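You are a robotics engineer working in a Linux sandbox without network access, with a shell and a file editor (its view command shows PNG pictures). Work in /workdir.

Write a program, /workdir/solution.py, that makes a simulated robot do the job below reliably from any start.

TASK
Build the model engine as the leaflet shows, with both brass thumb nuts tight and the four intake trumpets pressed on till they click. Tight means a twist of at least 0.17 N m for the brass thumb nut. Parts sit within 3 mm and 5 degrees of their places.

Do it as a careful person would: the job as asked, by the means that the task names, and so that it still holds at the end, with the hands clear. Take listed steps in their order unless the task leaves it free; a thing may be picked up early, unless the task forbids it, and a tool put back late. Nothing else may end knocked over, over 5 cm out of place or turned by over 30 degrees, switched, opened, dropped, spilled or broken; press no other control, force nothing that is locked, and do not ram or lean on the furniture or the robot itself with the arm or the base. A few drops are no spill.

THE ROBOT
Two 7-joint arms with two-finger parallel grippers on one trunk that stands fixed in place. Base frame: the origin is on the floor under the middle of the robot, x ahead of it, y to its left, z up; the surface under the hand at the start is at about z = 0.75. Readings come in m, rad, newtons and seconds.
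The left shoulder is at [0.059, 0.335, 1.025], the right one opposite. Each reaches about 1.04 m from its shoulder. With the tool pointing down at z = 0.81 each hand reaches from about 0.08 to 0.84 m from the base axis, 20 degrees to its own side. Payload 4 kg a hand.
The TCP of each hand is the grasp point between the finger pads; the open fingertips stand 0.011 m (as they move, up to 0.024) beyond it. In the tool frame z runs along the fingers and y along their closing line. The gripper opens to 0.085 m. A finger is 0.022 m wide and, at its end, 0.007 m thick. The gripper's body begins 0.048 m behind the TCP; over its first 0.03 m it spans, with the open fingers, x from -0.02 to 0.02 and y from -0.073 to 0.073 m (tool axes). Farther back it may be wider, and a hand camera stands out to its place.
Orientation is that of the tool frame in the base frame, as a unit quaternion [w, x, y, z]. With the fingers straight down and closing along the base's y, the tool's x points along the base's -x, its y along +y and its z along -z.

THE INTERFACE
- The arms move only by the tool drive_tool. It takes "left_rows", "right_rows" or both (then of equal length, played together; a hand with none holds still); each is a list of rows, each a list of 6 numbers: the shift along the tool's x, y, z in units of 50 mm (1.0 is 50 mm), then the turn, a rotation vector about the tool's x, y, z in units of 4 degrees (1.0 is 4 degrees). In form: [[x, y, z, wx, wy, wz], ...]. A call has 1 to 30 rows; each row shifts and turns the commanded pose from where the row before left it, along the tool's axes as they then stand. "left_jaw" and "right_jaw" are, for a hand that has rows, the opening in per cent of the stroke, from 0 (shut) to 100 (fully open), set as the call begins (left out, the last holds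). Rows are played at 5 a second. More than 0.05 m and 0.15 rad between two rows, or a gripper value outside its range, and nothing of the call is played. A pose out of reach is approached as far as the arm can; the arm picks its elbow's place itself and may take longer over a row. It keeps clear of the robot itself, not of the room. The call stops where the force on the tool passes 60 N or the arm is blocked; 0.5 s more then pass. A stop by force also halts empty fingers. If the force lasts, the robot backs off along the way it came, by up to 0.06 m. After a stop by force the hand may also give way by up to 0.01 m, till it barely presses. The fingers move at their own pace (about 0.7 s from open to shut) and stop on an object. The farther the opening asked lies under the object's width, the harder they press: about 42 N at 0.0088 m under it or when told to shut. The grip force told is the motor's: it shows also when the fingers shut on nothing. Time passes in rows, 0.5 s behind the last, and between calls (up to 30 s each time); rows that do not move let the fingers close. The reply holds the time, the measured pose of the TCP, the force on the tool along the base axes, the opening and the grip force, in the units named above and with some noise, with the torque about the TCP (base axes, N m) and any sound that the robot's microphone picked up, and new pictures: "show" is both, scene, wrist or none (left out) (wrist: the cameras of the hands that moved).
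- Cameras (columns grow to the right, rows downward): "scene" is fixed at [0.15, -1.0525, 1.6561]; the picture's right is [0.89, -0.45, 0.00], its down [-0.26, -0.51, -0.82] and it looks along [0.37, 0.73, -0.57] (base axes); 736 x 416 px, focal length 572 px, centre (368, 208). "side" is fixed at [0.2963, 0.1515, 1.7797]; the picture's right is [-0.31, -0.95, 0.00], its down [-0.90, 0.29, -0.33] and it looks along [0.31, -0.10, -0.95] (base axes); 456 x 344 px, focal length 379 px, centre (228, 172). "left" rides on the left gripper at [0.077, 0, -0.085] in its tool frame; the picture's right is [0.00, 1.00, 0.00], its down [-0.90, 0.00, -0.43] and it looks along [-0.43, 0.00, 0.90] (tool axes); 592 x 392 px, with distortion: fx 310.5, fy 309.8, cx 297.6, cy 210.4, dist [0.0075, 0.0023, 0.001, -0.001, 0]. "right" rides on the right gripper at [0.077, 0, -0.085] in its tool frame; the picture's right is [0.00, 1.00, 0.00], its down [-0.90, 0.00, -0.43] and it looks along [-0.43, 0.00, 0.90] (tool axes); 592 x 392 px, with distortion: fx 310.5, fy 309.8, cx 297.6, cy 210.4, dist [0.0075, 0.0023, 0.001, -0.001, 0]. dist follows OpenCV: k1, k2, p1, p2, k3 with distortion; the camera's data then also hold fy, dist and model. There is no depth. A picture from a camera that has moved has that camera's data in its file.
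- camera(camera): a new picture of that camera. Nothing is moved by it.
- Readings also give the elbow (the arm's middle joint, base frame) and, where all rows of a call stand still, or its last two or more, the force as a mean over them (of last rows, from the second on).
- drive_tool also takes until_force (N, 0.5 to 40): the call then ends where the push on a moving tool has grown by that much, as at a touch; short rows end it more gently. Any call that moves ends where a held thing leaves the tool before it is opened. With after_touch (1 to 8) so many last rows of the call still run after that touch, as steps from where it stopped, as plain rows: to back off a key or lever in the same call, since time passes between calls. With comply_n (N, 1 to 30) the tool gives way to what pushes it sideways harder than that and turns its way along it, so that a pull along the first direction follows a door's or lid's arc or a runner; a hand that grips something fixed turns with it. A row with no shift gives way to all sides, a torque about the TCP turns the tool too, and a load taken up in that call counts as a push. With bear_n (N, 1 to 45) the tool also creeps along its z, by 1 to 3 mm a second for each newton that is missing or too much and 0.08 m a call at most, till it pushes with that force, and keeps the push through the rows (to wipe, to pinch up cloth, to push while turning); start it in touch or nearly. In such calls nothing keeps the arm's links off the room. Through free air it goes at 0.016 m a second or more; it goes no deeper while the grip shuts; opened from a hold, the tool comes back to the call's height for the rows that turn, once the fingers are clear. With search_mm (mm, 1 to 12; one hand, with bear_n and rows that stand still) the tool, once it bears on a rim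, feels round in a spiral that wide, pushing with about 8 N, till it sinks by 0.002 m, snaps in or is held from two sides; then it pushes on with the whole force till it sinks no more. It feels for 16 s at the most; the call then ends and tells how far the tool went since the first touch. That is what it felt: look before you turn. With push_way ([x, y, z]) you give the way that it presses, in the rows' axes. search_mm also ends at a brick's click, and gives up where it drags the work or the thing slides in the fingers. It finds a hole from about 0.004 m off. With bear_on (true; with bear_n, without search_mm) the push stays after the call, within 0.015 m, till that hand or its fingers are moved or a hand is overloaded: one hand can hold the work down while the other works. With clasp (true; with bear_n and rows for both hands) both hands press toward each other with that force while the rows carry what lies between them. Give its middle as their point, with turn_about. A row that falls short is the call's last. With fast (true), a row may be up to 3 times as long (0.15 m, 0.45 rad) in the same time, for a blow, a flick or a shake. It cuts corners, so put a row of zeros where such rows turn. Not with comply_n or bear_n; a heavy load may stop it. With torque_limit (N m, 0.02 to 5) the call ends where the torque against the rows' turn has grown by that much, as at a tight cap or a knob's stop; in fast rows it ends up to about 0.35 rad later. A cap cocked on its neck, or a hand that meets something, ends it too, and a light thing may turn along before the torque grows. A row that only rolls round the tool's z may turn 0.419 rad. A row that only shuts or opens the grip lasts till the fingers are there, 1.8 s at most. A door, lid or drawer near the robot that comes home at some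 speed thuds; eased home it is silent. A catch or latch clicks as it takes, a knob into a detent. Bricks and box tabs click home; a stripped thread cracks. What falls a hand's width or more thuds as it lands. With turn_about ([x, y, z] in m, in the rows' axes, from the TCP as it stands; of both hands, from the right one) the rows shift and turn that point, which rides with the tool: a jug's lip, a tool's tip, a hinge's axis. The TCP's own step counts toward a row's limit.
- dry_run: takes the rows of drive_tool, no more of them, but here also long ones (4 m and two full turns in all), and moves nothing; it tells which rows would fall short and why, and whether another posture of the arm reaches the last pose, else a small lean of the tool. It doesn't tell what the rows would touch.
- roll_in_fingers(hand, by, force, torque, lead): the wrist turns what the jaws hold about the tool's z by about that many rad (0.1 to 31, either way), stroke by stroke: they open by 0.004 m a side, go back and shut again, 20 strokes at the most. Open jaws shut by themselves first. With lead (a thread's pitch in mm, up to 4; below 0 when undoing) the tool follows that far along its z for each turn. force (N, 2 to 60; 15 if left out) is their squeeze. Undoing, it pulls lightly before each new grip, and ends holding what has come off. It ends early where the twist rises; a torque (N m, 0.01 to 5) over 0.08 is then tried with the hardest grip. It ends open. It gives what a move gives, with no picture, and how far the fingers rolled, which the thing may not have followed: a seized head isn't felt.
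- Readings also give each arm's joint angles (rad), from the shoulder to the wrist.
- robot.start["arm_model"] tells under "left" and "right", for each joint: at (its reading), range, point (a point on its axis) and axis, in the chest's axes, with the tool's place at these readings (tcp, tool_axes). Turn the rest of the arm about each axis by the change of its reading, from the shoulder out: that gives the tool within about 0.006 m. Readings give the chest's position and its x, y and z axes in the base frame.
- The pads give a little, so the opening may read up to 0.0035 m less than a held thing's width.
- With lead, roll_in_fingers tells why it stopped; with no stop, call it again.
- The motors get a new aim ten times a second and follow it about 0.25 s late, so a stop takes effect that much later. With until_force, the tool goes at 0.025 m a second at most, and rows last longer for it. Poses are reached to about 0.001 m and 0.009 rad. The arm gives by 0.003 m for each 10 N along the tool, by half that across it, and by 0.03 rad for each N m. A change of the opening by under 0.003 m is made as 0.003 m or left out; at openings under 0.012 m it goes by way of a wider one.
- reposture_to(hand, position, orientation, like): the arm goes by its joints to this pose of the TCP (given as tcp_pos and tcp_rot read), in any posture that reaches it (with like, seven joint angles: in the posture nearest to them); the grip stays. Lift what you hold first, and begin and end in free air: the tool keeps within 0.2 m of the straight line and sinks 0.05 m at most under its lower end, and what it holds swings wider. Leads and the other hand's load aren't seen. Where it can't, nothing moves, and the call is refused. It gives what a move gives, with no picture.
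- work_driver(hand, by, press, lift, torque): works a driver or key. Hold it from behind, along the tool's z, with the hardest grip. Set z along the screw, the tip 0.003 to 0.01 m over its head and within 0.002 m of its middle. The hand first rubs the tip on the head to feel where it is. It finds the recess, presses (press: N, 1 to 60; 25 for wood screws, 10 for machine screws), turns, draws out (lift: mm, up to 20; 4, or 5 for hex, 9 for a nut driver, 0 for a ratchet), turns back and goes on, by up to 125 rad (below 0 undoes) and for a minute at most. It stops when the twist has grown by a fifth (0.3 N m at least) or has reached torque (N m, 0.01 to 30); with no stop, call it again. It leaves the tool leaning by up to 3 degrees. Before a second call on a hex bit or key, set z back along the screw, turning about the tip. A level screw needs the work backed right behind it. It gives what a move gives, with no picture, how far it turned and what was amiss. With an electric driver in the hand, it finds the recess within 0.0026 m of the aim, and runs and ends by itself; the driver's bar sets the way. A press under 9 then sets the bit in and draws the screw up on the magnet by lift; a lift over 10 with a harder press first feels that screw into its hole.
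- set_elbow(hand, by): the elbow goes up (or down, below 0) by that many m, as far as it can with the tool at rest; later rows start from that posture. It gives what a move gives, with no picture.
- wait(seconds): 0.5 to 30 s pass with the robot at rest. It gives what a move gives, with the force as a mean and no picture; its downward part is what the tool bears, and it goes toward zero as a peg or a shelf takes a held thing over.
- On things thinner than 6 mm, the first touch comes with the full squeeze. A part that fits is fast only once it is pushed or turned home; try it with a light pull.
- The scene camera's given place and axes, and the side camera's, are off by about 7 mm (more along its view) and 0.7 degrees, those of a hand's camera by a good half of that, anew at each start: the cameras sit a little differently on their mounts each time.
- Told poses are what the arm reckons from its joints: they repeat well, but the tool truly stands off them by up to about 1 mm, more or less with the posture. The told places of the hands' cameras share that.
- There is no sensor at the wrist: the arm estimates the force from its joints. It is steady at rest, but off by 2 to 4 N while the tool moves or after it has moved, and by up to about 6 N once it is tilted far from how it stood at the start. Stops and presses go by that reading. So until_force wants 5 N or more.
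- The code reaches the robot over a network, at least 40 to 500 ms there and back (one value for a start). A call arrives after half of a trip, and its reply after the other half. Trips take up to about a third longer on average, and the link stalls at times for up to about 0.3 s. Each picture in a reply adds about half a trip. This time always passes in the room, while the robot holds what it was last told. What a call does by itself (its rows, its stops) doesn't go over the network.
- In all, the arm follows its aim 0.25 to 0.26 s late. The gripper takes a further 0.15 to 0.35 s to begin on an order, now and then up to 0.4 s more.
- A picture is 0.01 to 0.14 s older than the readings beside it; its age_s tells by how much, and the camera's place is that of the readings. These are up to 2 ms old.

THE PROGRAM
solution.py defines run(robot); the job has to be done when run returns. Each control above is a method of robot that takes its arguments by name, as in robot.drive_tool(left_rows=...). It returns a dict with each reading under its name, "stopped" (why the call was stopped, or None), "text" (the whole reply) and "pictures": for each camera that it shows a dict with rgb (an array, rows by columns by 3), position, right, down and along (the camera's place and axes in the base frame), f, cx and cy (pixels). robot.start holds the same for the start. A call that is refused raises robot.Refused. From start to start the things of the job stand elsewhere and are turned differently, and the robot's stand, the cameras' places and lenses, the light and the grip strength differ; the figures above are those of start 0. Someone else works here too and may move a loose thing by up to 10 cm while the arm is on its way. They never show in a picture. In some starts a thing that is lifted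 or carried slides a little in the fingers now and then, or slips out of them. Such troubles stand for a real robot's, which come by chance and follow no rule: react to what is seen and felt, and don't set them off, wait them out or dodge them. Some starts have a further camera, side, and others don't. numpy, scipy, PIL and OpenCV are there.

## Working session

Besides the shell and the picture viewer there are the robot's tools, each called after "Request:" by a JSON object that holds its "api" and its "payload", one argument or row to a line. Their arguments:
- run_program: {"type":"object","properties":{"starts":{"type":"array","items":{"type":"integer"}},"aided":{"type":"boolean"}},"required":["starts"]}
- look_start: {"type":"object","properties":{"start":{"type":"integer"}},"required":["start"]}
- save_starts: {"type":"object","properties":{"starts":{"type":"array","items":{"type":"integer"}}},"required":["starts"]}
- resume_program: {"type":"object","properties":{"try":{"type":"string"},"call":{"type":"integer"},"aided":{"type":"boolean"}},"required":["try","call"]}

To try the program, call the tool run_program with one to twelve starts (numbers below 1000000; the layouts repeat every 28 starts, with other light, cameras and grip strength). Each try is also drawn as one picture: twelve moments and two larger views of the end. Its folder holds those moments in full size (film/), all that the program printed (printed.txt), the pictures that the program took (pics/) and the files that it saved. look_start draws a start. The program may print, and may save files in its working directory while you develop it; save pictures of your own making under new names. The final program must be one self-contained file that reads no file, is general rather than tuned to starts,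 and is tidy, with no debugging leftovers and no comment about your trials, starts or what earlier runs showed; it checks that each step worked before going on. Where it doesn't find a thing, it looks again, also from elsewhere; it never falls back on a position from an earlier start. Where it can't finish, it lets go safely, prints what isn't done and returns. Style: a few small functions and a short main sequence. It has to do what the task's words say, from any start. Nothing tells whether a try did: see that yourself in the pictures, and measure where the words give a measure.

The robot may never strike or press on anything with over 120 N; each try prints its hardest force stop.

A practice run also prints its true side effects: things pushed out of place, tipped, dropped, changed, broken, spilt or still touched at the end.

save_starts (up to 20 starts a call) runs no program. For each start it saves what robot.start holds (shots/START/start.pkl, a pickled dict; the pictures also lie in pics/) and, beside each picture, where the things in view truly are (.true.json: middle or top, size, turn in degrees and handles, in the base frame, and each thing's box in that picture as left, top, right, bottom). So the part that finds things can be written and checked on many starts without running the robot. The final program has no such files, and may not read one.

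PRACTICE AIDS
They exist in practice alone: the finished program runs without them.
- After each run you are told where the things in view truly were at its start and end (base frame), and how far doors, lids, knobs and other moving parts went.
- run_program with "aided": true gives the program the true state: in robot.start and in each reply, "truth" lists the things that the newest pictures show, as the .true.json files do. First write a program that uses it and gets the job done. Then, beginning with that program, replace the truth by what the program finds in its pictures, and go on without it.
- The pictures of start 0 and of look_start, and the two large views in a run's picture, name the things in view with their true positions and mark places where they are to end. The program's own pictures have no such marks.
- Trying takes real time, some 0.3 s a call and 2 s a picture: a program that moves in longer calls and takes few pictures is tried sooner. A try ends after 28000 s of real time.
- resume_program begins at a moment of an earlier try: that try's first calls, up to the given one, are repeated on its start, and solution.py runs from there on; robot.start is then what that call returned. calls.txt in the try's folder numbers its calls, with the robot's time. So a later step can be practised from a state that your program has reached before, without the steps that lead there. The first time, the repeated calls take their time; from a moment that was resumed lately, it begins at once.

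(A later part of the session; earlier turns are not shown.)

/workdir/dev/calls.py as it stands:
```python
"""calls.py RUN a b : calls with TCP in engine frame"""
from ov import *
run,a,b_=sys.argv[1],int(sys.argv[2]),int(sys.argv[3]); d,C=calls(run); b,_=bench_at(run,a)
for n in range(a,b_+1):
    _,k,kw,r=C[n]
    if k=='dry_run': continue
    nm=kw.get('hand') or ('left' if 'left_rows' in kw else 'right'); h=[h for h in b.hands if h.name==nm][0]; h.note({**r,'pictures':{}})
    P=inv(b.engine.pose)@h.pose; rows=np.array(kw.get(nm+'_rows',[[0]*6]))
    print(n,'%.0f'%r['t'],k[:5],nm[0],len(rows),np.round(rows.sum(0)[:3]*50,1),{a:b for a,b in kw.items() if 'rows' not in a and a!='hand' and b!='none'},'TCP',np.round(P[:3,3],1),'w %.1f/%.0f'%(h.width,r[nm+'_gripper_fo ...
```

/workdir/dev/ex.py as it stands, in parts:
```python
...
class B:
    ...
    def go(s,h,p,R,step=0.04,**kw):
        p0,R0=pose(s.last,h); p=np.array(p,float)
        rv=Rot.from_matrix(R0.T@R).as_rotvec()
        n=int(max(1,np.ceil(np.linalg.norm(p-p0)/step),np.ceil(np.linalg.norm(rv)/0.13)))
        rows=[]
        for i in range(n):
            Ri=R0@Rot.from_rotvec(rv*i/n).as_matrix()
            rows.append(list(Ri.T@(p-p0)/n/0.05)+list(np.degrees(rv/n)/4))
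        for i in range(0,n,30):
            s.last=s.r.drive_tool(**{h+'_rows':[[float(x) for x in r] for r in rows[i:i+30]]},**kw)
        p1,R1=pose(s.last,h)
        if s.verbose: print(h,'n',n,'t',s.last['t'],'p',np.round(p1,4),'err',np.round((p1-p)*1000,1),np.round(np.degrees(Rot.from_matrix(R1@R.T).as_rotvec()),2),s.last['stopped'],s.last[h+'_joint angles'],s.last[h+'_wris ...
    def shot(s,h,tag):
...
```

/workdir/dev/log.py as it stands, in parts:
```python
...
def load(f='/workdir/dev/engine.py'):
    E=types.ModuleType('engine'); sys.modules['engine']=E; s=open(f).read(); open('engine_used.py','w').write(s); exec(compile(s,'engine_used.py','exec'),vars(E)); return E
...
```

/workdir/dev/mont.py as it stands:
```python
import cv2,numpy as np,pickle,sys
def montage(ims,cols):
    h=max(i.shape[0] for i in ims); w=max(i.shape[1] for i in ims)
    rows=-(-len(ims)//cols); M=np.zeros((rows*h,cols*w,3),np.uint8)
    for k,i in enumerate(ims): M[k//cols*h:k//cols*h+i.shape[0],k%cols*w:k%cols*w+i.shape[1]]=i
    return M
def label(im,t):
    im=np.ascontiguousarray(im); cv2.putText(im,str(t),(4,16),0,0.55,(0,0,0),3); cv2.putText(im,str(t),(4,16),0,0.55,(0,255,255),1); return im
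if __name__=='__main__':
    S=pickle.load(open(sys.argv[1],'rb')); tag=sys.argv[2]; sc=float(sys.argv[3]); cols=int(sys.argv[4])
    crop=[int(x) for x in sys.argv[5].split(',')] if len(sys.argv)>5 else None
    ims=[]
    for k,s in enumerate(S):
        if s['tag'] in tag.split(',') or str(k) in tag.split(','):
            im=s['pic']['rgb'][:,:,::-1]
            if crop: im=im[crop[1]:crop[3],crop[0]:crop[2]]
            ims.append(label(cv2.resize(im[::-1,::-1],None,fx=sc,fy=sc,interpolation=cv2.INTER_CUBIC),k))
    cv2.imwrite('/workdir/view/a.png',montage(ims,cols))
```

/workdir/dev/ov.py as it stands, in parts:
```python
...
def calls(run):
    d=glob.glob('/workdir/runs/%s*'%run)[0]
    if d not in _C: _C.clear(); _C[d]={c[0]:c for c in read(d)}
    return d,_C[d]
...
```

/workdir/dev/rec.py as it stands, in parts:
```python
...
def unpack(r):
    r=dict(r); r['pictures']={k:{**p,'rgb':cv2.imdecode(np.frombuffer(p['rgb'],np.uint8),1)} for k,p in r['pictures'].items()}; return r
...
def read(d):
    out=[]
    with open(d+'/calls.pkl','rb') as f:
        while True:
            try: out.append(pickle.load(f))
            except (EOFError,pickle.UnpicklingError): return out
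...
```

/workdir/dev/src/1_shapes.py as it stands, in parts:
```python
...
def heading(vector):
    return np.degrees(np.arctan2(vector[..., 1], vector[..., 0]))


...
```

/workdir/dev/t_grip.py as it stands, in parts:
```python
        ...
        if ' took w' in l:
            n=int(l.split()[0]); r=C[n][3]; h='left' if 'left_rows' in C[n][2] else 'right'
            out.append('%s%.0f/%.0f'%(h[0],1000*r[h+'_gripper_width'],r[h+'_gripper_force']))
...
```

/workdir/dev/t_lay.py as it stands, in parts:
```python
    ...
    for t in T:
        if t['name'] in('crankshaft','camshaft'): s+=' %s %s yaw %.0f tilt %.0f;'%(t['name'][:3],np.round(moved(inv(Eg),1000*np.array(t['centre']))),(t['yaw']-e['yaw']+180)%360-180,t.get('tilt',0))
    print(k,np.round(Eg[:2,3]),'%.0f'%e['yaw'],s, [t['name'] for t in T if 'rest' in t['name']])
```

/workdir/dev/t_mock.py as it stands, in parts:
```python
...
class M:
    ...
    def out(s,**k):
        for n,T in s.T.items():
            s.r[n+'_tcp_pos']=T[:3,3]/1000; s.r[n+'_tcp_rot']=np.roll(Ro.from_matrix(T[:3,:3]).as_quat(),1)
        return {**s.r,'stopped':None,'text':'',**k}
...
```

Request:
{"api": "run_program", "payload": {
  "starts": [50,31,48,45]
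}}

```text
start 50: the program ran to its end; ended at 961 s after 261 calls; force stops 0; side effects: none; picture: runs/024_start50/film.png
truly, at the start (base frame, m): engine crankcase middle [0.6, -0.07, 0.82], turned -88.0 degrees; crankshaft middle [0.716, -0.128, 0.777], turned 91.0 degrees; cylinder block middle [0.459, 0.172, 0.77], turned 151.0 degrees; cylinder liner middle [0.774, 0.261, 0.764], turned -149.0 degrees; cylinder liner middle [0.578, 0.08, 0.764], turned 150.0 degrees; cylinder liner middle [0.642, 0.185, 0.764], turned -140.0 degrees; cylinder liner middle [0.671, 0.236, 0.764], turned -75.0 degrees; cylinder head middle [0.568, -0.317, 0.767], turned -104.0 degrees; camshaft middle [0.655, 0.093, 0.757], turned 142.0 degrees; cam cover middle [0.448, -0.041, 0.762], turned -98.0 degrees; brass thumb nut middle [0.703, -0.444, 0.757], turned -74.0 degrees; brass thumb nut middle [0.702, -0.295, 0.757], turned 74.0 degrees; intake trumpet middle [0.495, -0.185, 0.76], turned 66.0 degrees; intake trumpet middle [0.811, -0.37, 0.76], turned 148.0 degrees; intake trumpet middle [0.696, -0.347, 0.76], turned -133.0 degrees; intake trumpet middle [0.757, -0.335, 0.76], turned -44.0 degrees
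truly, at the end (base frame, m): engine crankcase middle [0.597, -0.076, 0.82], turned -84.0 degrees; crankshaft middle [0.717, -0.129, 0.781], turned 90.0 degrees; cylinder block middle [0.459, 0.172, 0.77], turned 151.0 degrees; cylinder liner middle [0.774, 0.261, 0.764], turned -149.0 degrees; cylinder liner middle [0.578, 0.08, 0.764], turned 150.0 degrees; cylinder liner middle [0.642, 0.185, 0.764], turned -140.0 degrees; cylinder liner middle [0.671, 0.236, 0.764], turned -75.0 degrees; cylinder head middle [0.568, -0.317, 0.767], turned -104.0 degrees; camshaft middle [0.655, 0.093, 0.757], turned 142.0 degrees; cam cover middle [0.448, -0.041, 0.762], turned -98.0 degrees; brass thumb nut middle [0.703, -0.444, 0.757], turned -74.0 degrees; brass thumb nut middle [0.702, -0.295, 0.757], turned 74.0 degrees; intake trumpet middle [0.495, -0.185, 0.76], turned 66.0 degrees; intake trumpet middle [0.811, -0.37, 0.76], turned 148.0 degrees; intake trumpet middle [0.696, -0.347, 0.76], turned -133.0 degrees; intake trumpet middle [0.757, -0.335, 0.76], turned -44.0 degrees

start 31: the program ran to its end; ended at 193 s after 72 calls; force stops 0; side effects: none; picture: runs/024_start31/film.png
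truly, at the start (base frame, m): engine crankcase middle [0.595, 0.07, 0.82], turned -90.0 degrees; crankshaft middle [0.742, -0.039, 0.773], turned -94.0 degrees; cylinder block middle [0.588, 0.31, 0.77], turned -85.0 degrees; cylinder liner middle [0.46, 0.23, 0.764], turned -41.0 degrees; cylinder liner middle [0.684, 0.294, 0.764], turned 137.0 degrees; cylinder liner middle [0.436, 0.157, 0.764], turned 114.0 degrees; cylinder liner middle [0.583, -0.076, 0.764], turned 180.0 degrees; cylinder head middle [0.563, -0.194, 0.767], turned -91.0 degrees; camshaft middle [0.508, 0.076, 0.757], turned 69.0 degrees; cam cover middle [0.76, 0.292, 0.762], turned -93.0 degrees; brass thumb nut middle [0.455, -0.09, 0.757], turned 167.0 degrees; brass thumb nut middle [0.636, -0.253, 0.757], turned 67.0 degrees; intake trumpet middle [0.635, -0.069, 0.771], turned -90.0 degrees; intake trumpet middle [0.424, 0.093, 0.76], turned 139.0 degrees; intake trumpet middle [0.646, -0.16, 0.76], turned 48.0 degrees; intake trumpet middle [0.711, -0.167, 0.76], turned 13.0 degrees
truly, at the end (base frame, m): engine crankcase middle [0.595, 0.07, 0.82], turned -90.0 degrees; crankshaft middle [0.595, 0.069, 0.789], turned -90.0 degrees; cylinder block middle [0.595, 0.07, 0.814], turned -90.0 degrees; cylinder liner middle [0.46, 0.23, 0.764], turned -41.0 degrees; cylinder liner middle [0.684, 0.294, 0.764], turned 137.0 degrees; cylinder liner middle [0.436, 0.157, 0.764], turned 114.0 degrees; cylinder liner middle [0.583, -0.076, 0.764], turned 180.0 degrees; cylinder head middle [0.563, -0.194, 0.767], turned -91.0 degrees; camshaft middle [0.375, -0.037, 0.756], turned 60.0 degrees; cam cover middle [0.76, 0.292, 0.762], turned -93.0 degrees; brass thumb nut middle [0.455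, -0.09, 0.757], turned 167.0 degrees; brass thumb nut middle [0.636, -0.253, 0.757], turned 67.0 degrees; intake trumpet middle [0.635, -0.069, 0.771], turned -90.0 degrees; intake trumpet middle [0.424, 0.093, 0.76], turned 139.0 degrees; intake trumpet middle [0.646, -0.16, 0.76], turned 48.0 degrees; intake trumpet middle [0.711, -0.167, 0.76], turned 13.0 degrees

start 48: the program ran to its end; ended at 196 s after 83 calls; force stops 0; side effects: none; picture: runs/024_start48/film.png
truly, at the start (base frame, m): engine crankcase middle [0.51, -0.142, 0.82], turned 4.0 degrees; crankshaft middle [0.71, -0.082, 0.775], turned -90.0 degrees; cylinder block middle [0.47, 0.115, 0.77], turned 122.0 degrees; cylinder liner middle [0.64, 0.118, 0.764], turned -49.0 degrees; cylinder liner middle [0.741, 0.132, 0.764], turned 5.0 degrees; cylinder liner middle [0.651, 0.048, 0.764], turned -106.0 degrees; cylinder liner middle [0.652, -0.202, 0.764], turned -13.0 degrees; cylinder head middle [0.46, -0.298, 0.767], turned -162.0 degrees; camshaft middle [0.642, -0.116, 0.756], turned 88.0 degrees; cam cover middle [0.761, 0.218, 0.762], turned 12.0 degrees; brass thumb nut middle [0.688, -0.336, 0.757], turned 83.0 degrees; brass thumb nut middle [0.694, -0.256, 0.757], turned -35.0 degrees; intake trumpet middle [0.749, -0.253, 0.76], turned 160.0 degrees; intake trumpet middle [0.851, -0.338, 0.76], turned -100.0 degrees; intake trumpet middle [0.712, -0.423, 0.76], turned 129.0 degrees; intake trumpet middle [0.599, -0.304, 0.76], turned 98.0 degrees
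truly, at the end (base frame, m): engine crankcase middle [0.51, -0.142, 0.82], turned 4.0 degrees; crankshaft middle [0.511, -0.142, 0.789], turned 4.0 degrees; cylinder block middle [0.51, -0.142, 0.814], turned 4.0 degrees; cylinder liner middle [0.64, 0.118, 0.764], turned -49.0 degrees; cylinder liner middle [0.741, 0.132, 0.764], turned 5.0 degrees; cylinder liner middle [0.651, 0.048, 0.764], turned -106.0 degrees; cylinder liner middle [0.652, -0.202, 0.764], turned -13.0 degrees; cylinder head middle [0.46, -0.298, 0.767], turned -162.0 degrees; camshaft middle [0.642, -0.116, 0.756], turned 88.0 degrees; cam cover middle [0.761, 0.218, 0.762], turned 12.0 degrees; brass thumb nut middle [0.688, -0.336, 0.757], turned 83.0 degrees; brass thumb nut middle [0.694, -0.256, 0.757], turned -35.0 degrees; intake trumpet middle [0.749, -0.253, 0.76], turned 160.0 degrees; intake trumpet middle [0.851, -0.338, 0.76], turned -100.0 degrees; intake trumpet middle [0.712, -0.423, 0.76], turned 129.0 degrees; intake trumpet middle [0.599, -0.304, 0.76], turned 98.0 degrees

start 45: the program ran to its end; ended at 161 s after 59 calls; force stops 0; side effects: none; picture: runs/024_start45/film.png
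truly, at the start (base frame, m): engine crankcase middle [0.656, 0.037, 0.82], turned -85.0 degrees; crankshaft middle [0.787, 0.02, 0.775], turned -90.0 degrees; cylinder block middle [0.529, 0.255, 0.77], turned -106.0 degrees; cylinder liner middle [0.735, 0.25, 0.764], turned 129.0 degrees; cylinder liner middle [0.555, 0.065, 0.764], turned -105.0 degrees; cylinder liner middle [0.504, 0.128, 0.764], turned 78.0 degrees; cylinder liner middle [0.678, 0.229, 0.764], turned 11.0 degrees; cylinder head middle [0.554, -0.179, 0.767], turned -76.0 degrees; camshaft middle [0.736, 0.071, 0.763], turned 90.0 degrees; cam cover middle [0.814, 0.319, 0.762], turned -175.0 degrees; brass thumb nut middle [0.649, -0.286, 0.757], turned -104.0 degrees; brass thumb nut middle [0.774, -0.178, 0.757], turned 62.0 degrees; intake trumpet middle [0.744, -0.298, 0.76], turned 46.0 degrees; intake trumpet middle [0.775, -0.109, 0.76], turned 78.0 degrees; intake trumpet middle [0.521, -0.022, 0.76], turned 114.0 degrees; intake trumpet middle [0.678, -0.221, 0.76], turned 72.0 degrees
truly, at the end (base frame, m): engine crankcase middle [0.656, 0.037, 0.82], turned -85.0 degrees; crankshaft middle [0.655, 0.036, 0.789], turned -85.0 degrees; cylinder block middle [0.656, 0.036, 0.814], turned -85.0 degrees; cylinder liner middle [0.735, 0.25, 0.764], turned 129.0 degrees; cylinder liner middle [0.555, 0.065, 0.764], turned -105.0 degrees; cylinder liner middle [0.504, 0.128, 0.764], turned 78.0 degrees; cylinder liner middle [0.678, 0.229, 0.764], turned 11.0 degrees; cylinder head middle [0.554, -0.179, 0.767], turned -76.0 degrees; camshaft middle [0.421, 0.018, 0.756], turned 60.0 degrees; cam cover middle [0.814, 0.319, 0.762], turned -175.0 degrees; brass thumb nut middle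 [0.649, -0.286, 0.757], turned -104.0 degrees; brass thumb nut middle [0.774, -0.178, 0.757], turned 62.0 degrees; intake trumpet middle [0.744, -0.298, 0.76], turned 46.0 degrees; intake trumpet middle [0.775, -0.109, 0.76], turned 78.0 degrees; intake trumpet middle [0.521, -0.022, 0.76], turned 114.0 degrees; intake trumpet middle [0.678, -0.221, 0.76], turned 72.0 degrees
```

```bash
cd /workdir; for s in 48 45 31; do echo == $s; cut -c1-170 runs/024_start$s/log.txt | grep -v "  eng "; done; echo == 50; cut -c1-170 runs/024_start50/log.txt | grep -v "  eng " | head -30; cd dev; python calls.py 024_start50 12 32 | cut -c1-170
```

```text
== 48
   8   16 LOCATE 41s engine [509.8 -142.6 4.0] {'block': 1, 'cover': 1, ' head': 1, 'shaft': 2, 'b nut': 2, 'umpet': 4, 'liner': 4, ' rest': 1}
  10   50    dry:  row 2, 3, 4, 5, 6, 7 (row 2: joint 1 at its end (1 is at the shoulder); short by 0.006 m and 0.07 rad; anothe
  11   50    dry:  row 2, 3, 4, 5, 6, 7 (row 2: joint 1 at its end (1 is at the shoulder); short by 0.016 m and 0.192 rad; anoth
  12   50 PLAN crankshaft r cost 10 from [710.4 -81.9 24.4] tilt 14 -> seat tilt 10 0.7s J56 [58.3 95.5]
  14   60   spot 29/29/28/28/50/50/25/25 m 39 [-1.0 -1.2 0.0 0.0 0.0 0.2]
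  18   67   took w 23.9
  19   71   held 28/40/37/36/28/37/28/31 [-0.0 -0.1 -0.7 0.1 -0.8 0.2] w 23.9
  21   77   lower left -0.7 [-0.4 0.6 63.0] F [0.9 -0.4 0.4] 
  22   78   held 25/33/33/38/35/30/35/32 [-0.2 -0.0 0.2 0.0 -0.2 0.0] w 23.9
  27   83   lower left 0.2 [0.1 0.3 52.5] F [1.1 0.6 1.3] 
  29   86   SEATED 0.3 crankshaft 48/48/35 [0.3 -0.0 1.1 0.0 -0.2 0.0]
  30   86    dry:  row 3, 4, 5, 6, 7, 8 (row 3: joint 1 at its end (1 is at the shoulder); short by 0.054 m and 0.541 rad; anoth
  31   86    dry:  row 3, 4, 5, 6, 7, 8 (row 3: joint 1 at its end (1 is at the shoulder); short by 0.054 m and 0.541 rad; anoth
  32   86    dry:  row 3, 4, 5, 6, 7, 8 (row 3: joint 1 at its end (1 is at the shoulder); short by 0.054 m and 0.541 rad; anoth
  33   86    dry:  row 3, 4, 5, 6, 7, 8 (row 3: joint 1 at its end (1 is at the shoulder); short by 0.054 m and 0.541 rad; anoth
  34   86    dry:  row 3, 4, 5, 6, 7, 8, 9 (row 3: joint 1 at its end (1 is at the shoulder); short by 0.054 m and 0.541 rad; an
  35   86    dry:  row 3, 4, 5, 6, 7, 8, 9 (row 3: joint 1 at its end (1 is at the shoulder); short by 0.054 m and 0.541 rad; an
  36   86    dry:  row 3, 4, 5, 6, 7, 8, 9, 10, 11 (row 3: joint 1 at its end (1 is at the shoulder); short by 0.049 m and 0.559
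  37   86    dry:  row 3, 4, 5, 6, 7, 8, 9, 10, 11 (row 3: joint 1 at its end (1 is at the shoulder); short by 0.049 m and 0.559
  38   86    dry:  row 3, 4, 5, 6, 7, 10 (row 3: joint 1 at its end (1 is at the shoulder); short by 0.049 m and 0.559 rad; anot
  39   86    dry:  row 3, 4, 5, 6, 7, 10 (row 3: joint 1 at its end (1 is at the shoulder); short by 0.049 m and 0.559 rad; anot
  40   86    dry:  row 3, 4, 5, 6, 7, 8, 9, 10, 11, 12 (row 3: joint 1 at its end (1 is at the shoulder); short by 0.049 m and 0
  41   86    dry:  row 3, 4, 5, 6, 7, 8, 9, 10, 11, 12 (row 3: joint 1 at its end (1 is at the shoulder); short by 0.049 m and 0
  42   86    dry:  row 8, 9 (row 8: joint 1 at its end (1 is at the shoulder); short by 0.061 m and 0.349 rad; another posture o
  43   86    dry:  row 8, 9 (row 8: joint 1 at its end (1 is at the shoulder); short by 0.061 m and 0.349 rad; another posture o
  44   86    dry:  row 9, 10, 11 (row 9: joint 1 at its end (1 is at the shoulder); short by 0.071 m and 0.75 rad; another postu
  45   86    dry:  row 9, 10, 11 (row 9: joint 1 at its end (1 is at the shoulder); short by 0.071 m and 0.75 rad; another postu
  46   86    dry:  row 8, 9, 10 (row 8: joint 1 at its end (1 is at the shoulder); short by 0.038 m and 0.279 rad; another postu
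  47   86    dry:  row 8, 9, 10 (row 8: joint 1 at its end (1 is at the shoulder); short by 0.038 m and 0.279 rad; another postu
  49   96 PLAN camshaft l cost 38 from [642.1 -117.1 5.8] tilt 20 -> stage0 [380.0 0.0] tilt 20 3.4s J56 [3.2 71.8]
  50  101   spot 0/0/-6/-6/0/0/-1/-1 m 53 [0.8 0.1 -0.0 -0.0 -0.0 -0.1]
  52  104   lower left 3.3  F [-1.2 0.4 4.3] 
  52  104    !! take the hand met something on its way to the camshaft [] [53.3]
  52  104 PRINT Trouble: the hand met something on its way to the camshaft
  61  123 LOCATE 30s engine [510.0 -142.6 3.9] {'block': 1, 'cover': 1, ' head': 1, 'shaft': 1, 'b nut': 2, 'umpet': 4, 'liner': 4, ' rest': 1}
  63  157    dry:  row 2, 3, 4, 5, 6, 7 (row 2: joint 1 at its end (1 is at the shoulder); short by 0.193 m and 0.838 rad; anoth
  64  157    dry:  row 2, 3, 4, 5, 6, 7 (row 2: joint 1 at its end (1 is at the shoulder); short by 0.193 m and 0.838 rad; anoth
  66  161 PLAN cylinder block l cost 3 from [470.0 114.5 -0.2] tilt 0 -> seat tilt 0 1.1s J56 [5.4 72.4]
  67  164   spot 56/56/47/47/80/80/56/56 m 44 [0.3 -0.1 -0.0 0.0 0.0 -0.1]
  71  170   took w 36.0
  72  175   held 38/76/20/45/71/32/38/58 [0.4 0.1 -0.6 -0.0 0.2 -0.1] w 36.0
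  74  178   lower left 0.0 [-0.0 -0.1 144.0] F [0.5 -0.6 -3.0] 
  75  179   held 37/76/22/45/68/33/33/56 [-0.0 0.1 0.0 -0.0 0.0 -0.0] w 36.0
  76  184   lower left 3.7 [-0.1 -0.2 44.4] F [-0.4 1.2 1.9] 
  79  188   SEATED 0.2 cylinder block 72/72/72 [-0.4 -0.2 0.8 0.3 0.4 0.1]
== 45
   8   19 LOCATE 41s engine [654.9 37.4 -84.7] {'block': 1, 'cover': 1, ' head': 1, 'shaft': 2, 'b nut': 2, 'liner': 4, 'umpet': 4, ' rest': 1}
  10   53 PLAN crankshaft l cost 10 from [786.3 20.7 24.7] tilt 30 -> seat tilt 0 0.7s J56 [18.4 71.3]
  11   58   spot 16/16/18/18/54/54/15/15 m 41 [-0.5 0.2 -0.0 0.0 -0.0 -0.1]
  17   69   took w 24.0
  18   72   held 23/36/32/33/13/36/30/45 [0.4 0.0 -0.9 -0.0 0.1 -0.2] w 24.0
  19   78   lower left -0.5 [0.0 -0.2 63.2] F [-0.3 0.0 0.2] 
  20   79   held 21/36/32/40/42/33/29/52 [-0.0 -0.0 0.1 0.0 -0.1 0.1] w 24.0
  21   81   lower left -1.0 [0.0 -0.4 49.9] F [0.0 1.4 -0.9] 
  23   85   SEATED 0.1 crankshaft 53/52/27 [-0.0 0.0 0.4 -0.0 -0.0 -0.2]
  24   85 PLAN camshaft l cost 21 from [735.2 71.7 13.2] tilt 10 -> stage0 [420.0 20.0] tilt 0 2.1s J56 [9.0 79.9]
  25   90   spot 26/26/11/11/5/5/10/10 m 45 [0.4 2.5 -0.1 -0.0 0.0 -9.6]
  26   90 PLAN camshaft l cost 23 from [732.8 72.1 13.1] tilt 14 -> stage0 [420.0 20.0] tilt 10 2.4s J56 [13.1 63.3]
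  27   97   spot 31/31/8/8/7/7/13/13 m 50 [0.5 0.0 -0.1 0.0 0.0 0.7]
  34  109   took w 10.2
  35  113   held 12/16/13/17/0/18/29/2 [0.4 0.1 2.2 -0.2 0.6 -0.2] w 10.2
  37  116   lower left 2.5 [-3.7 -235.2 6.1] F [0.4 1.4 5.5] 
  41  121 PLAN cylinder block l cost 3 from [528.2 255.6 0.0] tilt 0 -> seat tilt 0 0.5s J56 [21.3 52.8]
  42  126   spot 34/34/56/56/78/78/31/31 m 34 [0.1 -0.6 0.1 0.0 -0.0 0.1]
  46  133   took w 35.8
  47  136   held 38/80/22/45/64/34/32/60 [0.4 0.0 -0.6 -0.1 0.1 0.1] w 35.8
  49  139   lower left 0.6 [-0.1 0.2 144.6] F [-0.4 -0.3 -1.2] 
  50  141   held 39/80/24/41/62/36/27/56 [0.0 0.0 -0.0 -0.1 0.1 -0.0] w 35.8
  52  147   lower left 3.7 [0.9 0.5 44.4] F [-0.2 0.8 2.6] 
  55  152   SEATED 0.4 cylinder block 79/79/79 [-1.1 -0.2 0.9 0.1 -0.1 -0.1]
== 31
   8   16 LOCATE 40s engine [595.1 69.6 -90.0] {'block': 1, 'cover': 1, ' head': 1, 'shaft': 2, 'b nut': 2, 'umpet': 4, 'liner': 4, ' rest': 1}
  10   50 PLAN crankshaft r cost 8 from [742.7 -39.0 22.2] tilt 20 -> seat tilt 0 0.5s J56 [20.2 77.8]
  11   54   spot 14/14/5/5/24/24/10/10 m 40 [0.3 -0.5 -0.1 0.0 0.0 -0.1]
  25  109   took w 23.8
  26  112   held 11/37/27/47/3/9/25/0 [-3.3 0.1 0.3 -0.3 -1.6 0.6] w 23.8
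  29  118   lower left -0.1 [0.4 -0.7 63.7] F [-1.4 1.2 -0.8] 
  30  119   held 11/28/28/30/54/29/34/12 [0.1 -0.0 -0.2 -0.0 0.5 0.1] w 23.8
  35  124   lower left -0.6 [-0.2 -0.4 49.6] F [-0.1 2.3 0.1] 
  37  127   SEATED 0.3 crankshaft 54/54/22 [-0.1 0.0 1.0 0.0 0.5 -0.1]
  39  135 PLAN camshaft l cost 20 from [507.8 75.5 7.6] tilt 0 -> stage0 [380.0 -40.0] tilt 0 3.8s J56 [16.1 73.9]
  40  139   spot 12/12/3/3/4/4/7/7 m 41 [0.3 0.6 0.0 0.0 -0.0 0.1]
  44  145   took w 10.9
  45  148   held 0/11/10/10/6/11/9/2 [0.0 0.2 -0.0 -0.0 0.3 0.0] w 10.9
  47  151   lower left 2.8 [110.2 -214.3 7.8] F [-0.6 -0.6 0.8] STOP
  50  154 PLAN cylinder block l cost 3 from [588.1 309.6 0.1] tilt 0 -> seat tilt 0 2.0s J56 [38.6 57.2]
  51  160   spot 46/46/39/39/48/48/73/73 m 75 [44.5 27.4 -0.2 0.0 -0.0 1.6]
  52  160 PLAN cylinder block l cost 3 from [556.8 351.5 -0.1] tilt 0 -> seat tilt 0 2.0s J56 [33.5 59.2]
  53  165   spot 34/34/53/53/74/74/34/34 m 36 [5.5 2.6 0.1 0.0 0.0 -0.0]
  57  171   took w 35.9
  58  173   held 31/39/22/41/64/34/37/58 [0.5 0.1 -0.7 -0.0 0.0 0.1] w 35.9
  60  175   lower left 0.5 [-0.4 0.5 144.5] F [0.5 -0.5 -2.1] 
  61  176   held 30/74/23/45/61/39/34/58 [0.1 0.0 -0.1 -0.0 0.1 -0.0] w 35.9
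  65  184   lower left 4.3 [0.8 0.2 45.0] F [0.5 -0.9 3.9] 
  68  187   SEATED 0.6 cylinder block 73/73/73 [-0.8 0.3 2.2 -0.2 0.6 -0.1]
== 50
   8   15 LOCATE 40s engine [599.7 -70.3 -88.2] {'block': 1, 'cover': 1, ' head': 1, 'shaft': 2, 'b nut': 2, 'umpet': 4, 'liner': 4, ' rest': 1}
  10   49 PLAN crankshaft r cost 10 from [716.1 -129.4 27.2] tilt 14 -> seat tilt 10 0.7s J56 [47.2 88.2]
  11   54   spot 28/28/47/47/2/2/11/11 m 40 [-0.5 -0.2 0.0 -0.0 -0.0 -0.1]
  26  113   took w 23.7
  28  121   held 16/24/55/21/3/15/29/5 [-5.8 0.0 4.1 0.1 3.0 -0.1] w 23.7
  30  126   lower left 57.0 [-0.1 0.6 120.6] F [-0.1 1.4 -0.9] STOP
  32  134   held 16/19/22/15/12/15/29/4 [2.7 -0.0 4.8 0.0 9.8 -0.1] w 23.7
  34  138   lower left 2.6 [64.4 116.3 28.0] F [-0.7 -0.1 -2.0] STOP
  36  141 PRINT Trouble: the crankshaft met something on its way down
  45  160 LOCATE 37s engine [597.5 -74.6 -85.4] {'block': 1, 'cover': 1, ' head': 1, 'shaft': 2, 'b nut': 2, 'umpet': 4, 'liner': 4, ' rest': 1}
  48  204   NOT SEATED inf crankshaft 11/10/8 [-0.2 0.7 3.1 -0.0 0.0 -0.2]
  49  204 PLAN crankshaft r cost 10 from [718.3 -131.4 25.4] tilt 10 -> seat tilt 0 0.6s J56 [17.2 74.0]
  50  208   spot 23/23/20/20/18/18/25/25 m 41 [2.8 0.7 0.0 -0.0 0.0 -0.7]
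  64  272   took w 23.7
  66  280   held 12/16/21/15/5/62/17/7 [4.9 -0.1 -0.1 0.0 -1.4 -0.2] w 23.7
  69  285   lower left 63.8 [-2.0 0.3 127.4] F [-1.1 1.9 -0.4] STOP
  71  294   held 6/9/14/13/6/8/5/6 [0.0 0.0 0.0 -0.0 -0.0 -0.0] w 23.7
  73  298   lower left 4.4 [63.4 115.6 28.3] F [0.2 -0.5 0.9] STOP
  75  302 PRINT Trouble: the crankshaft met something on its way down
  93  344 LOCATE 53s engine [597.6 -74.7 -85.4] {'block': 1, 'cover': 1, ' head': 1, 'shaft': 2, 'b nut': 2, 'umpet': 4, 'liner': 4, ' rest': 1}
  95  381   NOT SEATED inf crankshaft -2/2/1 [0.1 -0.1 1.8 -0.0 0.3 0.3]
  96  381 PLAN crankshaft r cost 10 from [717.6 -129.2 26.1] tilt 15 -> seat tilt 10 0.6s J56 [50.9 79.4]
  97  385   spot 30/30/18/18/9/9/10/10 m 31 [-0.2 0.2 0.0 -0.0 0.0 -0.1]
 111  444   took w 24.0
 112  451   held 16/41/51/19/6/10/27/8 [-5.5 -0.0 2.2 0.1 1.4 -0.1] w 23.7
 116  458   lower left 55.3 [0.0 -0.4 118.8] F [1.1 0.4 -1.8] STOP
 118  466   held 18/17/29/14/10/14/24/10 [0.0 0.0 0.0 0.0 -0.0 -0.0] w 23.7
 122  471   lower left 0.7 [64.7 114.3 25.1] F [0.8 1.7 0.8] 
 124  474 PRINT Trouble: the crankshaft met something on its way down
 141  512 LOCATE 59s engine [597.6 -77.0 -84.4] {'block': 1, 'cover': 1, ' head': 1, 'shaft': 2, 'b nut': 2, 'umpet': 4, 'liner': 4, ' rest': 1}
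12 57 drive r 1 [-2.7  1.6 18.4] {} TCP [ 38.2 105.5  81.4] w 36.3/0 F [ 0. -0.  1.] Tz -0.04  
13 59 drive r 5 [-6.7 -0.2 35.6] {'until_force': 12} TCP [ 37.6 111.6  45.1] w 36.3/0 F [-0.  0. -0.] Tz 0.02  
14 60 drive r 1 [-0.7 -0.5 -0.9] {} TCP [ 38.9 111.3  45.3] w 36.3/0 F [-0.  1.  0.] Tz -0.06  
15 62 drive r 1 [-0.  0.  0.] {'right_jaw': 13.481828839390387} TCP [ 38.6 111.3  45.5] w 24.0/26 F [-1.  1.  1.] Tz -0.16  
16 66 drive r 18 [ 0.7  1.2 -3.6] {'show': 'wrist'} TCP [ 38.6 110.7  50.8] w 24.0/26 F [ 1. -1. -2.] Tz 0.10  
17 72 drive r 18 [-0.4  0.1  2.1] {'show': 'wrist'} TCP [ 38.8 110.8  51.8] w 23.7/26 F [ 0. -0. -2.] Tz -0.01  
18 77 drive r 18 [ 0.3  0.8 -1.8] {'show': 'wrist'} TCP [ 38.9 111.3  55. ] w 23.7/26 F [-0.  0. -3.] Tz -0.10  
19 82 drive r 18 [-0.4  0.1  2.1] {'show': 'wrist'} TCP [ 38.2 110.7  54.7] w 23.7/25 F [-0. -1. -1.] Tz 0.12  
20 87 drive r 18 [ 0.3  0.8 -1.8] {'show': 'wrist'} TCP [ 38.9 110.7  59.1] w 23.7/26 F [ 0.  0. -2.] Tz 0.09  
21 92 drive r 18 [-0.4  0.1  2.1] {'show': 'wrist'} TCP [ 38.3 110.6  58.9] w 23.7/25 F [ 0. -0. -3.] Tz 0.09  
22 97 drive r 18 [-0.4  0.1  2.1] {'show': 'wrist'} TCP [ 38.3 111.1  60.1] w 23.7/25 F [-1. -0. -3.] Tz -0.12  
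23 102 drive r 18 [  2.4   3.  -13.4] {'show': 'wrist'} TCP [ 37.8 111.1  75. ] w 23.7/25 F [ 0. -1. -2.] Tz 0.07  
24 107 drive r 18 [-0.4  0.1  2.1] {'show': 'wrist'} TCP [ 37.7 110.7  75.1] w 23.7/26 F [ 0. -0. -2.] Tz -0.04  
25 112 drive r 18 [-0.4  0.1  2.1] {'show': 'wrist'} TCP [ 38.3 110.6  75.2] w 23.7/26 F [-0. -1. -2.] Tz -0.06  
26 113 drive r 3 [  9.8  -0.  -54.1] {} TCP [ 37.6 100.6 129.7] w 23.7/26 F [-0.  0. -3.] Tz -0.20  
27 120 drive r 30 [-54.    3.3 -61.3] {} TCP [ 20.7   0.5 184.7] w 23.7/26 F [ 0.  1. -0.] Tz 0.09  
28 121 drive r 1 [0. 0. 0.] {'show': 'wrist'} TCP [ 21.2   0.5 184.9] w 23.7/26 F [-0.  1. -1.] Tz 0.22  
29 122 drive r 1 [ 7.   1.9 -2.7] {} TCP [ 26.9  -1.  188.6] w 23.7/26 F [ 1.  0. -1.] Tz 0.05  
30 126 drive r 13 [-12.7   0.2 102.2] {'until_force': 12} TCP [ 27.5  -0.9 142.6] w 23.7/26 F [-0.  1. -1.] Tz 0.15 stopped in row 8 (right hand): 
31 133 drive r 30 [61.9 20.1 22.2] {} TCP [ 34.4 108.3 121.6] w 23.7/26 F [ 0.  0. -2.] Tz -0.01  
32 134 drive r 2 [-3.2  5.7 36.3] {'show': 'wrist'} TCP [ 33.1 113.4  84.6] w 23.7/26 F [ 1.  0. -2.] Tz -0.03  
```

```bash
cd /workdir/dev; cat > t_j.py <<'EOF'
from ov import *
run,a,b_=sys.argv[1],int(sys.argv[2]),int(sys.argv[3]); d,C=calls(run)
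M=C[0][3]['arm_model']
print({h:[np.round(np.degrees(j['range'])).tolist() for j in M[h]['joints']] if 'joints' in M[h] else M[h] for h in M})
for n in range(a,b_+1):
    _,k,kw,r=C[n]
    if k=='dry_run':
        nm='left' if 'left_rows' in kw else 'right'
        print(n,'dry',nm,len(kw[nm+'_rows']),r['text'][:330].replace('\n',' ')); continue
    for nm in ('left','right'):
        if nm+'_rows' in kw:
            R=Rotation.from_quat(np.roll(r[nm+'_tcp_rot'],-1)).as_matrix()
            print(n,nm[0],np.round(1000*np.array(r[nm+'_tcp_pos'])),'yaw %.0f'%heading(-R[:,0]),'z',np.round(R[:,2],2),np.round(np.degrees(r[nm+'_joint angles'])),np.round(1000*np.array(r[nm+'_elbow'])))
EOF
python t_j.py 024_start48 6 52 | cut -c1-420 | awk '!/dry/ || NR%3==0'
```

```text
{'left': {'at': [0.21956, 0.39165, -0.47438, 1.39906, 0.1782, 1.39277, 2.448], 'range': [[-3.05433, 3.05433], [-2.19911, 2.19911], [-3.05433, 3.05433], [0.03491, 2.53073], [-3.05433, 3.05433], [-2.04204, 2.04204], [-3.05433, 3.05433]], 'point': [[0.06, 0.33, -0.1284], [0.0612, 0.3352, 0.0], [0.1409, 0.324, 0.1945], [0.2155, 0.3015, 0.39], [0.3692, 0.1653, 0.3543], [0.4492, 0.0984, 0.3356], [0.4492, 0.0982, 0.1682]], 
6 l [681.  99. 974.] yaw -0 z [ 0.2   0.   -0.98] [ 11.  47. -28.  54.  27.  73. 145.] [ 362.  278. 1313.]
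6 r [ 681. -360.  975.] yaw -0 z [ 0.2   0.   -0.98] [144. -55. 104.  69.  59.  80. 150.] [ 346. -519. 1269.]
7 l [680. 359. 976.] yaw -0 z [ 0.21  0.   -0.98] [-19.  41. -33.  68.  24.  65. 168.] [ 314.  426. 1346.]
7 r [ 681. -100.  976.] yaw 0 z [ 0.21 -0.   -0.98] [175. -61. 101.  58.  70.  89. 129.] [ 425. -346. 1234.]
8 l [560. 359. 975.] yaw -0 z [-0.   -0.01 -1.  ] [-24.  34. -35.  80.  19.  73. 168.] [ 268.  430. 1377.]
8 r [ 560. -100.  976.] yaw -0 z [-0.  0. -1.] [171. -58.  96.  70.  58.  96. 119.] [ 413. -375. 1250.]
9 l [ 389.  529. 1030.] yaw 90 z [ 0.  0. -1.] [-43.  12. -14.  96.   3.  72. 118.] [ 121.  394. 1436.]
10 dry right 9 right hand would fall short: row 2, 3, 4, 5, 6, 7 (row 2: joint 1 at its end (1 is at the shoulder); short by 0.006 m and 0.07 rad; another posture of the arm reaches the last pose)
13 r [666. -88. 980.] yaw 155 z [ 0.13  0.13 -0.98] [175. -53. 120.  57.  43.  79. -67.] [ 394. -342. 1281.]
14 r [698. -85. 847.] yaw 92 z [ 0.17  0.17 -0.97] [ 173.  -64.  121.   65.   52.   63. -134.] [ 434. -361. 1216.]
15 r [701. -85. 828.] yaw 92 z [ 0.17  0.17 -0.97] [ 173.  -65.  122.   65.   53.   61. -135.] [ 439. -360. 1205.]
16 r [707. -85. 793.] yaw 92 z [ 0.17  0.17 -0.97] [ 174.  -68.  123.   65.   55.   58. -135.] [ 449. -358. 1184.]
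17 r [707. -84. 793.] yaw 92 z [ 0.17  0.17 -0.97] [ 174.  -68.  123.   65.   55.   58. -135.] [ 449. -358. 1184.]
18 r [698. -85. 847.] yaw 92 z [ 0.17  0.17 -0.97] [ 173.  -64.  121.   65.   52.   62. -135.] [ 434. -362. 1216.]
19 r [ 515. -143.  935.] yaw -176 z [-0.17 -0.01 -0.99] [165. -60.  99.  78.  51.  94. -56.] [ 412. -413. 1240.]
20 r [ 514. -140.  936.] yaw -176 z [-0.16 -0.01 -0.99] [165. -60.  98.  78.  51.  94. -56.] [ 411. -413. 1242.]
21 r [ 513. -140.  831.] yaw -176 z [-0.17 -0.01 -0.99] [165. -67. 104.  86.  58.  83. -60.] [ 436. -419. 1192.]
22 r [ 513. -140.  832.] yaw -176 z [-0.16 -0.01 -0.99] [165. -67. 104.  86.  58.  83. -60.] [ 436. -420. 1192.]
23 r [ 513. -140.  832.] yaw -176 z [-0.16 -0.01 -0.99] [165. -67. 104.  86.  58.  83. -60.] [ 435. -419. 1194.]
24 r [ 514. -141.  832.] yaw -176 z [-0.16 -0.01 -0.99] [165. -67. 104.  86.  58.  83. -60.] [ 435. -420. 1194.]
25 r [ 514. -141.  831.] yaw -176 z [-0.16 -0.01 -0.99] [165. -67. 104.  86.  58.  83. -60.] [ 435. -420. 1194.]
26 r [ 513. -141.  832.] yaw -176 z [-0.16 -0.   -0.99] [164. -67. 104.  86.  58.  83. -60.] [ 435. -422. 1193.]
27 r [ 514. -141.  821.] yaw -176 z [-0.16 -0.   -0.99] [164. -68. 105.  87.  58.  82. -60.] [ 437. -421. 1187.]
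28 r [ 514. -141.  821.] yaw -176 z [-0.16 -0.   -0.99] [164. -68. 105.  87.  58.  82. -60.] [ 437. -422. 1187.]
29 r [ 514. -141.  881.] yaw -176 z [-0.16 -0.   -0.99] [164. -63. 102.  83.  54.  87. -58.] [ 422. -420. 1219.]
31 dry right 8 right hand would fall short: row 3, 4, 5, 6, 7, 8 (row 3: joint 1 at its end (1 is at the shoulder); short by 0.054 m and 0.541 rad; another posture of the arm reaches the last pose)
34 dry right 9 right hand would fall short: row 3, 4, 5, 6, 7, 8, 9 (row 3: joint 1 at its end (1 is at the shoulder); short by 0.054 m and 0.541 rad; another posture of the arm reaches the last pose)
37 dry right 11 right hand would fall short: row 3, 4, 5, 6, 7, 8, 9, 10, 11 (row 3: joint 1 at its end (1 is at the shoulder); short by 0.049 m and 0.559 rad; another posture of the arm reaches the last pose)
40 dry right 12 right hand would fall short: row 3, 4, 5, 6, 7, 8, 9, 10, 11, 12 (row 3: joint 1 at its end (1 is at the shoulder); short by 0.049 m and 0.559 rad; another posture of the arm reaches the last pose)
43 dry right 9 right hand would fall short: row 8, 9 (row 8: joint 1 at its end (1 is at the shoulder); short by 0.061 m and 0.349 rad; another posture of the arm reaches the last pose)
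46 dry right 10 right hand would fall short: row 8, 9, 10 (row 8: joint 1 at its end (1 is at the shoulder); short by 0.038 m and 0.279 rad; another posture of the arm reaches the last pose)
48 r [ 393. -531. 1028.] yaw -90 z [-0.  0. -1.] [106. -68.  56.  97.  61. 118.  53.] [ 174. -701. 1187.]
49 dry left 8 every row is in reach
50 l [644. -69. 834.] yaw 88 z [-0.01 -0.34 -0.94] [ 18.  62. -23.  51.   3.  60.  63.] [ 413.  220. 1226.]
51 l [645. -69. 815.] yaw 88 z [-0.01 -0.34 -0.94] [ 18.  63. -23.  51.   3.  58.  63.] [ 418.  219. 1217.]
52 l [645. -69. 782.] yaw 88 z [-0.01 -0.34 -0.94] [ 18.  65. -23.  53.   3.  54.  64.] [ 425.  218. 1202.]
```

```bash
cd /workdir/dev; python t_j.py 024_start48 1 5 | tail -n +2 | cut -c1-200; cat > t_j2.py <<'EOF'
from ov import *
for k in range(28):
    r=pickle.load(open('/workdir/shots/%d/start.pkl'%k,'rb'))
    print(k,[ (np.round(1000*np.array(r[nm+'_tcp_pos'])).astype(int).tolist(),np.round(np.degrees(r[nm+'_joint angles'])).astype(int).tolist()) for nm in ('left','right')])
for d in sorted(glob.glob('/workdir/runs/02[234]*')):
    C=read(d); J={nm:np.degrees([c[3][nm+'_joint angles'] for c in C if c[1]!='dry_run']) for nm in ('left','right')}
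    print(d[-11:],*['%s start %s j1 %.0f..%.0f j2min %.0f'%(nm[0],np.round(j[0,:3]),j[:,0].min(),j[:,0].max(),j[:,1].min()) for nm,j in J.items()])
EOF
python t_j2.py
```

```text
1 l [ 449.   98. 1051.] yaw -0 z [ 0.  0. -1.] [ 13.  22. -27.  80.  10.  80. 140.] [ 215.  302. 1415.]
2 r [ 435. -326. 1085.] yaw -0 z [ 0.  0. -1.] [122. -36.  81.  91.  36.  94. 140.] [ 196. -530. 1369.]
3 l [430. 359. 976.] yaw -0 z [ 0.  0. -1.] [-29.  16. -30. 105.   9.  62. 175.] [ 153.  389. 1431.]
3 r [432. -99. 975.] yaw -0 z [ 0.  0. -1.] [165. -40. 103.  95.  40.  77. 112.] [ 322. -387. 1349.]
4 l [429. 100. 975.] yaw -0 z [ 0. -0. -1.] [  7.  25. -35.  93.  15.  67. 134.] [ 234.  314. 1408.]
4 r [ 430. -360.  975.] yaw -0 z [ 0.01  0.   -1.  ] [118. -42.  88. 107.  43.  78. 139.] [ 200. -569. 1342.]
5 l [560. 100. 975.] yaw -0 z [ 0.01 -0.   -1.  ] [  8.  39. -32.  69.  20.  77. 141.] [ 323.  297. 1352.]
5 r [ 561. -360.  976.] yaw -0 z [ 0.   -0.01 -1.  ] [137. -51. 100.  82.  50.  87. 145.] [ 304. -539. 1297.]
0 [([506, 199, 1016], [-12, 29, -45, 82, 21, 77, 145]), ([500, -211, 1015], [-18, 31, -54, 84, 25, 78, 143])]
1 [([505, 373, 1010], [34, 29, 61, 89, -26, 77, -150]), ([519, -161, 1030], [-4, 31, -41, 75, 20, 81, 144])]
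2 [([495, 224, 1018], [-8, 24, -32, 86, 13, 74, 155]), ([441, -127, 1039], [2, 22, -38, 86, 13, 77, 140])]
3 [([421, 186, 1098], [4, 12, -22, 85, 4, 84, 154]), ([430, -163, 1077], [-8, 18, -45, 85, 13, 83, 143])]
4 [([477, 261, 1001], [-9, 20, -26, 93, 9, 69, 162]), ([426, -172, 1099], [-11, 17, -47, 82, 12, 86, 144])]
5 [([439, 135, 1079], [6, 18, -29, 81, 9, 83, 144]), ([432, -158, 1072], [-7, 19, -44, 85, 13, 82, 142])]
6 [([412, 204, 1085], [-5, 11, -30, 89, 5, 82, 155]), ([532, -257, 998], [-23, 35, -54, 82, 28, 78, 147])]
7 [([497, 381, 1001], [38, 34, 73, 92, -33, 79, -141]), ([534, -101, 1004], [8, 35, -33, 70, 19, 79, 140])]
8 [([433, 329, 1054], [123, -42, 78, 96, 41, 93, 134]), ([518, -163, 1025], [-5, 31, -42, 76, 21, 80, 143])]
9 [([487, 388, 1085], [13, 17, 29, 81, -8, 84, -164]), ([375, -32, 1049], [39, 18, -5, 85, 2, 78, 135])]
10 [([464, 283, 1084], [-37, 25, -67, 83, 23, 87, 151]), ([428, -167, 1098], [-9, 17, -46, 82, 12, 86, 144])]
11 [([454, 298, 1083], [-45, 39, -94, 85, 39, 96, 135]), ([444, -118, 1058], [4, 22, -37, 82, 13, 81, 139])]
12 [([480, 256, 1046], [-8, 18, -24, 86, 8, 77, 163]), ([512, -183, 1008], [-11, 32, -49, 81, 25, 78, 141])]
13 [([513, 180, 1043], [-15, 36, -63, 76, 32, 87, 136]), ([460, -290, 1091], [-42, 30, -79, 83, 29, 91, 145])]
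14 [([497, 220, 1062], [-7, 23, -32, 79, 12, 82, 155]), ([426, -174, 1094], [-11, 17, -46, 83, 12, 85, 145])]
15 [([471, 271, 1074], [-34, 26, -65, 83, 23, 86, 149]), ([513, -179, 1028], [-9, 31, -46, 78, 22, 80, 143])]
16 [([482, 252, 1076], [-7, 18, -25, 81, 8, 83, 162]), ([446, -112, 1076], [11, 21, -28, 78, 10, 83, 142])]
17 [([424, 178, 1096], [-6, 15, -37, 84, 9, 85, 148]), ([437, -142, 1087], [-2, 19, -41, 80, 13, 85, 142])]
18 [([417, 194, 1090], [-5, 12, -32, 87, 6, 83, 153]), ([428, -168, 1062], [-9, 18, -44, 88, 13, 80, 144])]
19 [([501, 211, 1014], [-11, 27, -41, 84, 18, 75, 149]), ([440, -133, 1061], [-1, 21, -41, 83, 14, 81, 140])]
20 [([512, 181, 1020], [-6, 29, -40, 80, 19, 78, 146]), ([470, -273, 1090], [-37, 30, -74, 81, 28, 91, 145])]
21 [([430, 164, 1068], [-1, 16, -33, 86, 9, 80, 147]), ([504, -201, 1027], [-15, 30, -51, 81, 23, 80, 144])]
22 [([499, 215, 1044], [-5, 23, -29, 81, 11, 79, 155]), ([416, -196, 1091], [-29, 22, -71, 86, 21, 87, 138])]
23 [([416, 196, 1080], [-31, 25, -76, 88, 24, 86, 134]), ([446, -111, 1088], [12, 20, -26, 76, 9, 86, 142])]
24 [([526, 342, 997], [-41, 47, -80, 84, 46, 87, 142]), ([453, -74, 1034], [19, 24, -22, 80, 9, 78, 139])]
25 [([441, 132, 1054], [9, 19, -26, 84, 8, 79, 145]), ([425, -174, 1091], [-11, 17, -46, 84, 12, 84, 145])]
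26 [([427, 170, 1067], [-1, 15, -33, 87, 8, 80, 148]), ([494, -225, 1021], [-25, 33, -64, 85, 30, 80, 139])]
27 [([436, 144, 1053], [4, 18, -31, 86, 10, 78, 145]), ([430, -163, 1097], [-8, 18, -45, 81, 13, 86, 143])]
022_start30 l start [-10.   8. -32.] j1 -44..51 j2min 8 r start [  8.  34. -33.] j1 -66..55 j2min 11
022_start31 l start [-27.  38. -72.] j1 -76..36 j2min 13 r start [ -3.  19. -41.] j1 -83..27 j2min 12
022_start37 l start [38. 26. 66.] j1 -84..38 j2min 12 r start [ 14.  36. -25.] j1 -32..37 j2min 6
022_start39 l start [27. 24. 51.] j1 -74..48 j2min 13 r start [ 19.  21. -19.] j1 -53..36 j2min 7
023_start33 l start [ -3.  21. -22.] j1 -65..50 j2min 12 r start [-21.  34. -59.] j1 -71..41 j2min 8
023_start34 l start [-29.  40. -74.] j1 -84..37 j2min 14 r start [ -6.  18. -44.] j1 -45..46 j2min 6
023_start35 l start [23. 21. 44.] j1 -67..49 j2min 12 r start [44. 21. -4.] j1 -81..46 j2min 12
023_start36 l start [-46.  31. -79.] j1 -70..53 j2min 12 r start [ 15.  22. -25.] j1 -45..67 j2min 12
023_start41 l start [  7.  20. -31.] j1 -53..23 j2min 13 r start [-39.  32. -78.] j1 -67..45 j2min 12
023_start45 l start [ -9.  22. -29.] j1 -77..41 j2min 10 r start [-16.  32. -55.] j1 -55..32 j2min 6
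023_start50 l start [ -3.  22. -45.] j1 -74..17 j2min 11 r start [-41.  36. -82.] j1 -80..16 j2min 32
023_start51 l start [35. 27. 61.] j1 -77..57 j2min 12 r start [ -2.  33. -40.] j1 -64..67 j2min 7
024_start31 l start [-27.  38. -72.] j1 -72..25 j2min 19 r start [ -3.  19. -41.] j1 -62..27 j2min 15
024_start45 l start [ -9.  22. -29.] j1 -29..41 j2min 11 r start [-16.  32. -55.] j1 -55..6 j2min 14
024_start48 l start [ 13.  22. -27.] j1 -62..35 j2min 12 r start [122. -36.  81.] j1 96..175 j2min -68
024_start50 l start [ -3.  22. -45.] j1 -75..17 j2min 11 r start [-41.  36. -82.] j1 -82..35 j2min 9
```

```bash
cd /workdir/dev; cat > t_crop.py <<'EOF'
"""t_crop.py RUN cols scale x0 y0 x1 y1 calls... (coordinates in the flipped picture)"""
import sys,cv2,numpy as np,glob
from rec import *
from mont import montage,label
d=glob.glob('/workdir/runs/%s*'%sys.argv[1])[0]; C={c[0]:c for c in read(d)}; ims=[]; sc=float(sys.argv[3]); x0,y0,x1,y1=map(int,sys.argv[4:8])
for a in sys.argv[8:]:
    r=unpack(C[int(a)][3])
    for k,p in r['pictures'].items(): ims.append(label(cv2.resize(np.ascontiguousarray(p['rgb'][::-1,::-1,::-1][y0:y1,x0:x1]),None,fx=sc,fy=sc,interpolation=cv2.INTER_CUBIC),a+k[0]))
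cv2.imwrite('/workdir/view/a.png',montage(ims,int(sys.argv[2])))
EOF
python t_crop.py 024_start50 4 1.4 150 0 440 392 11 16 17 19 22 23 25 28
```

```text
(no output)
```

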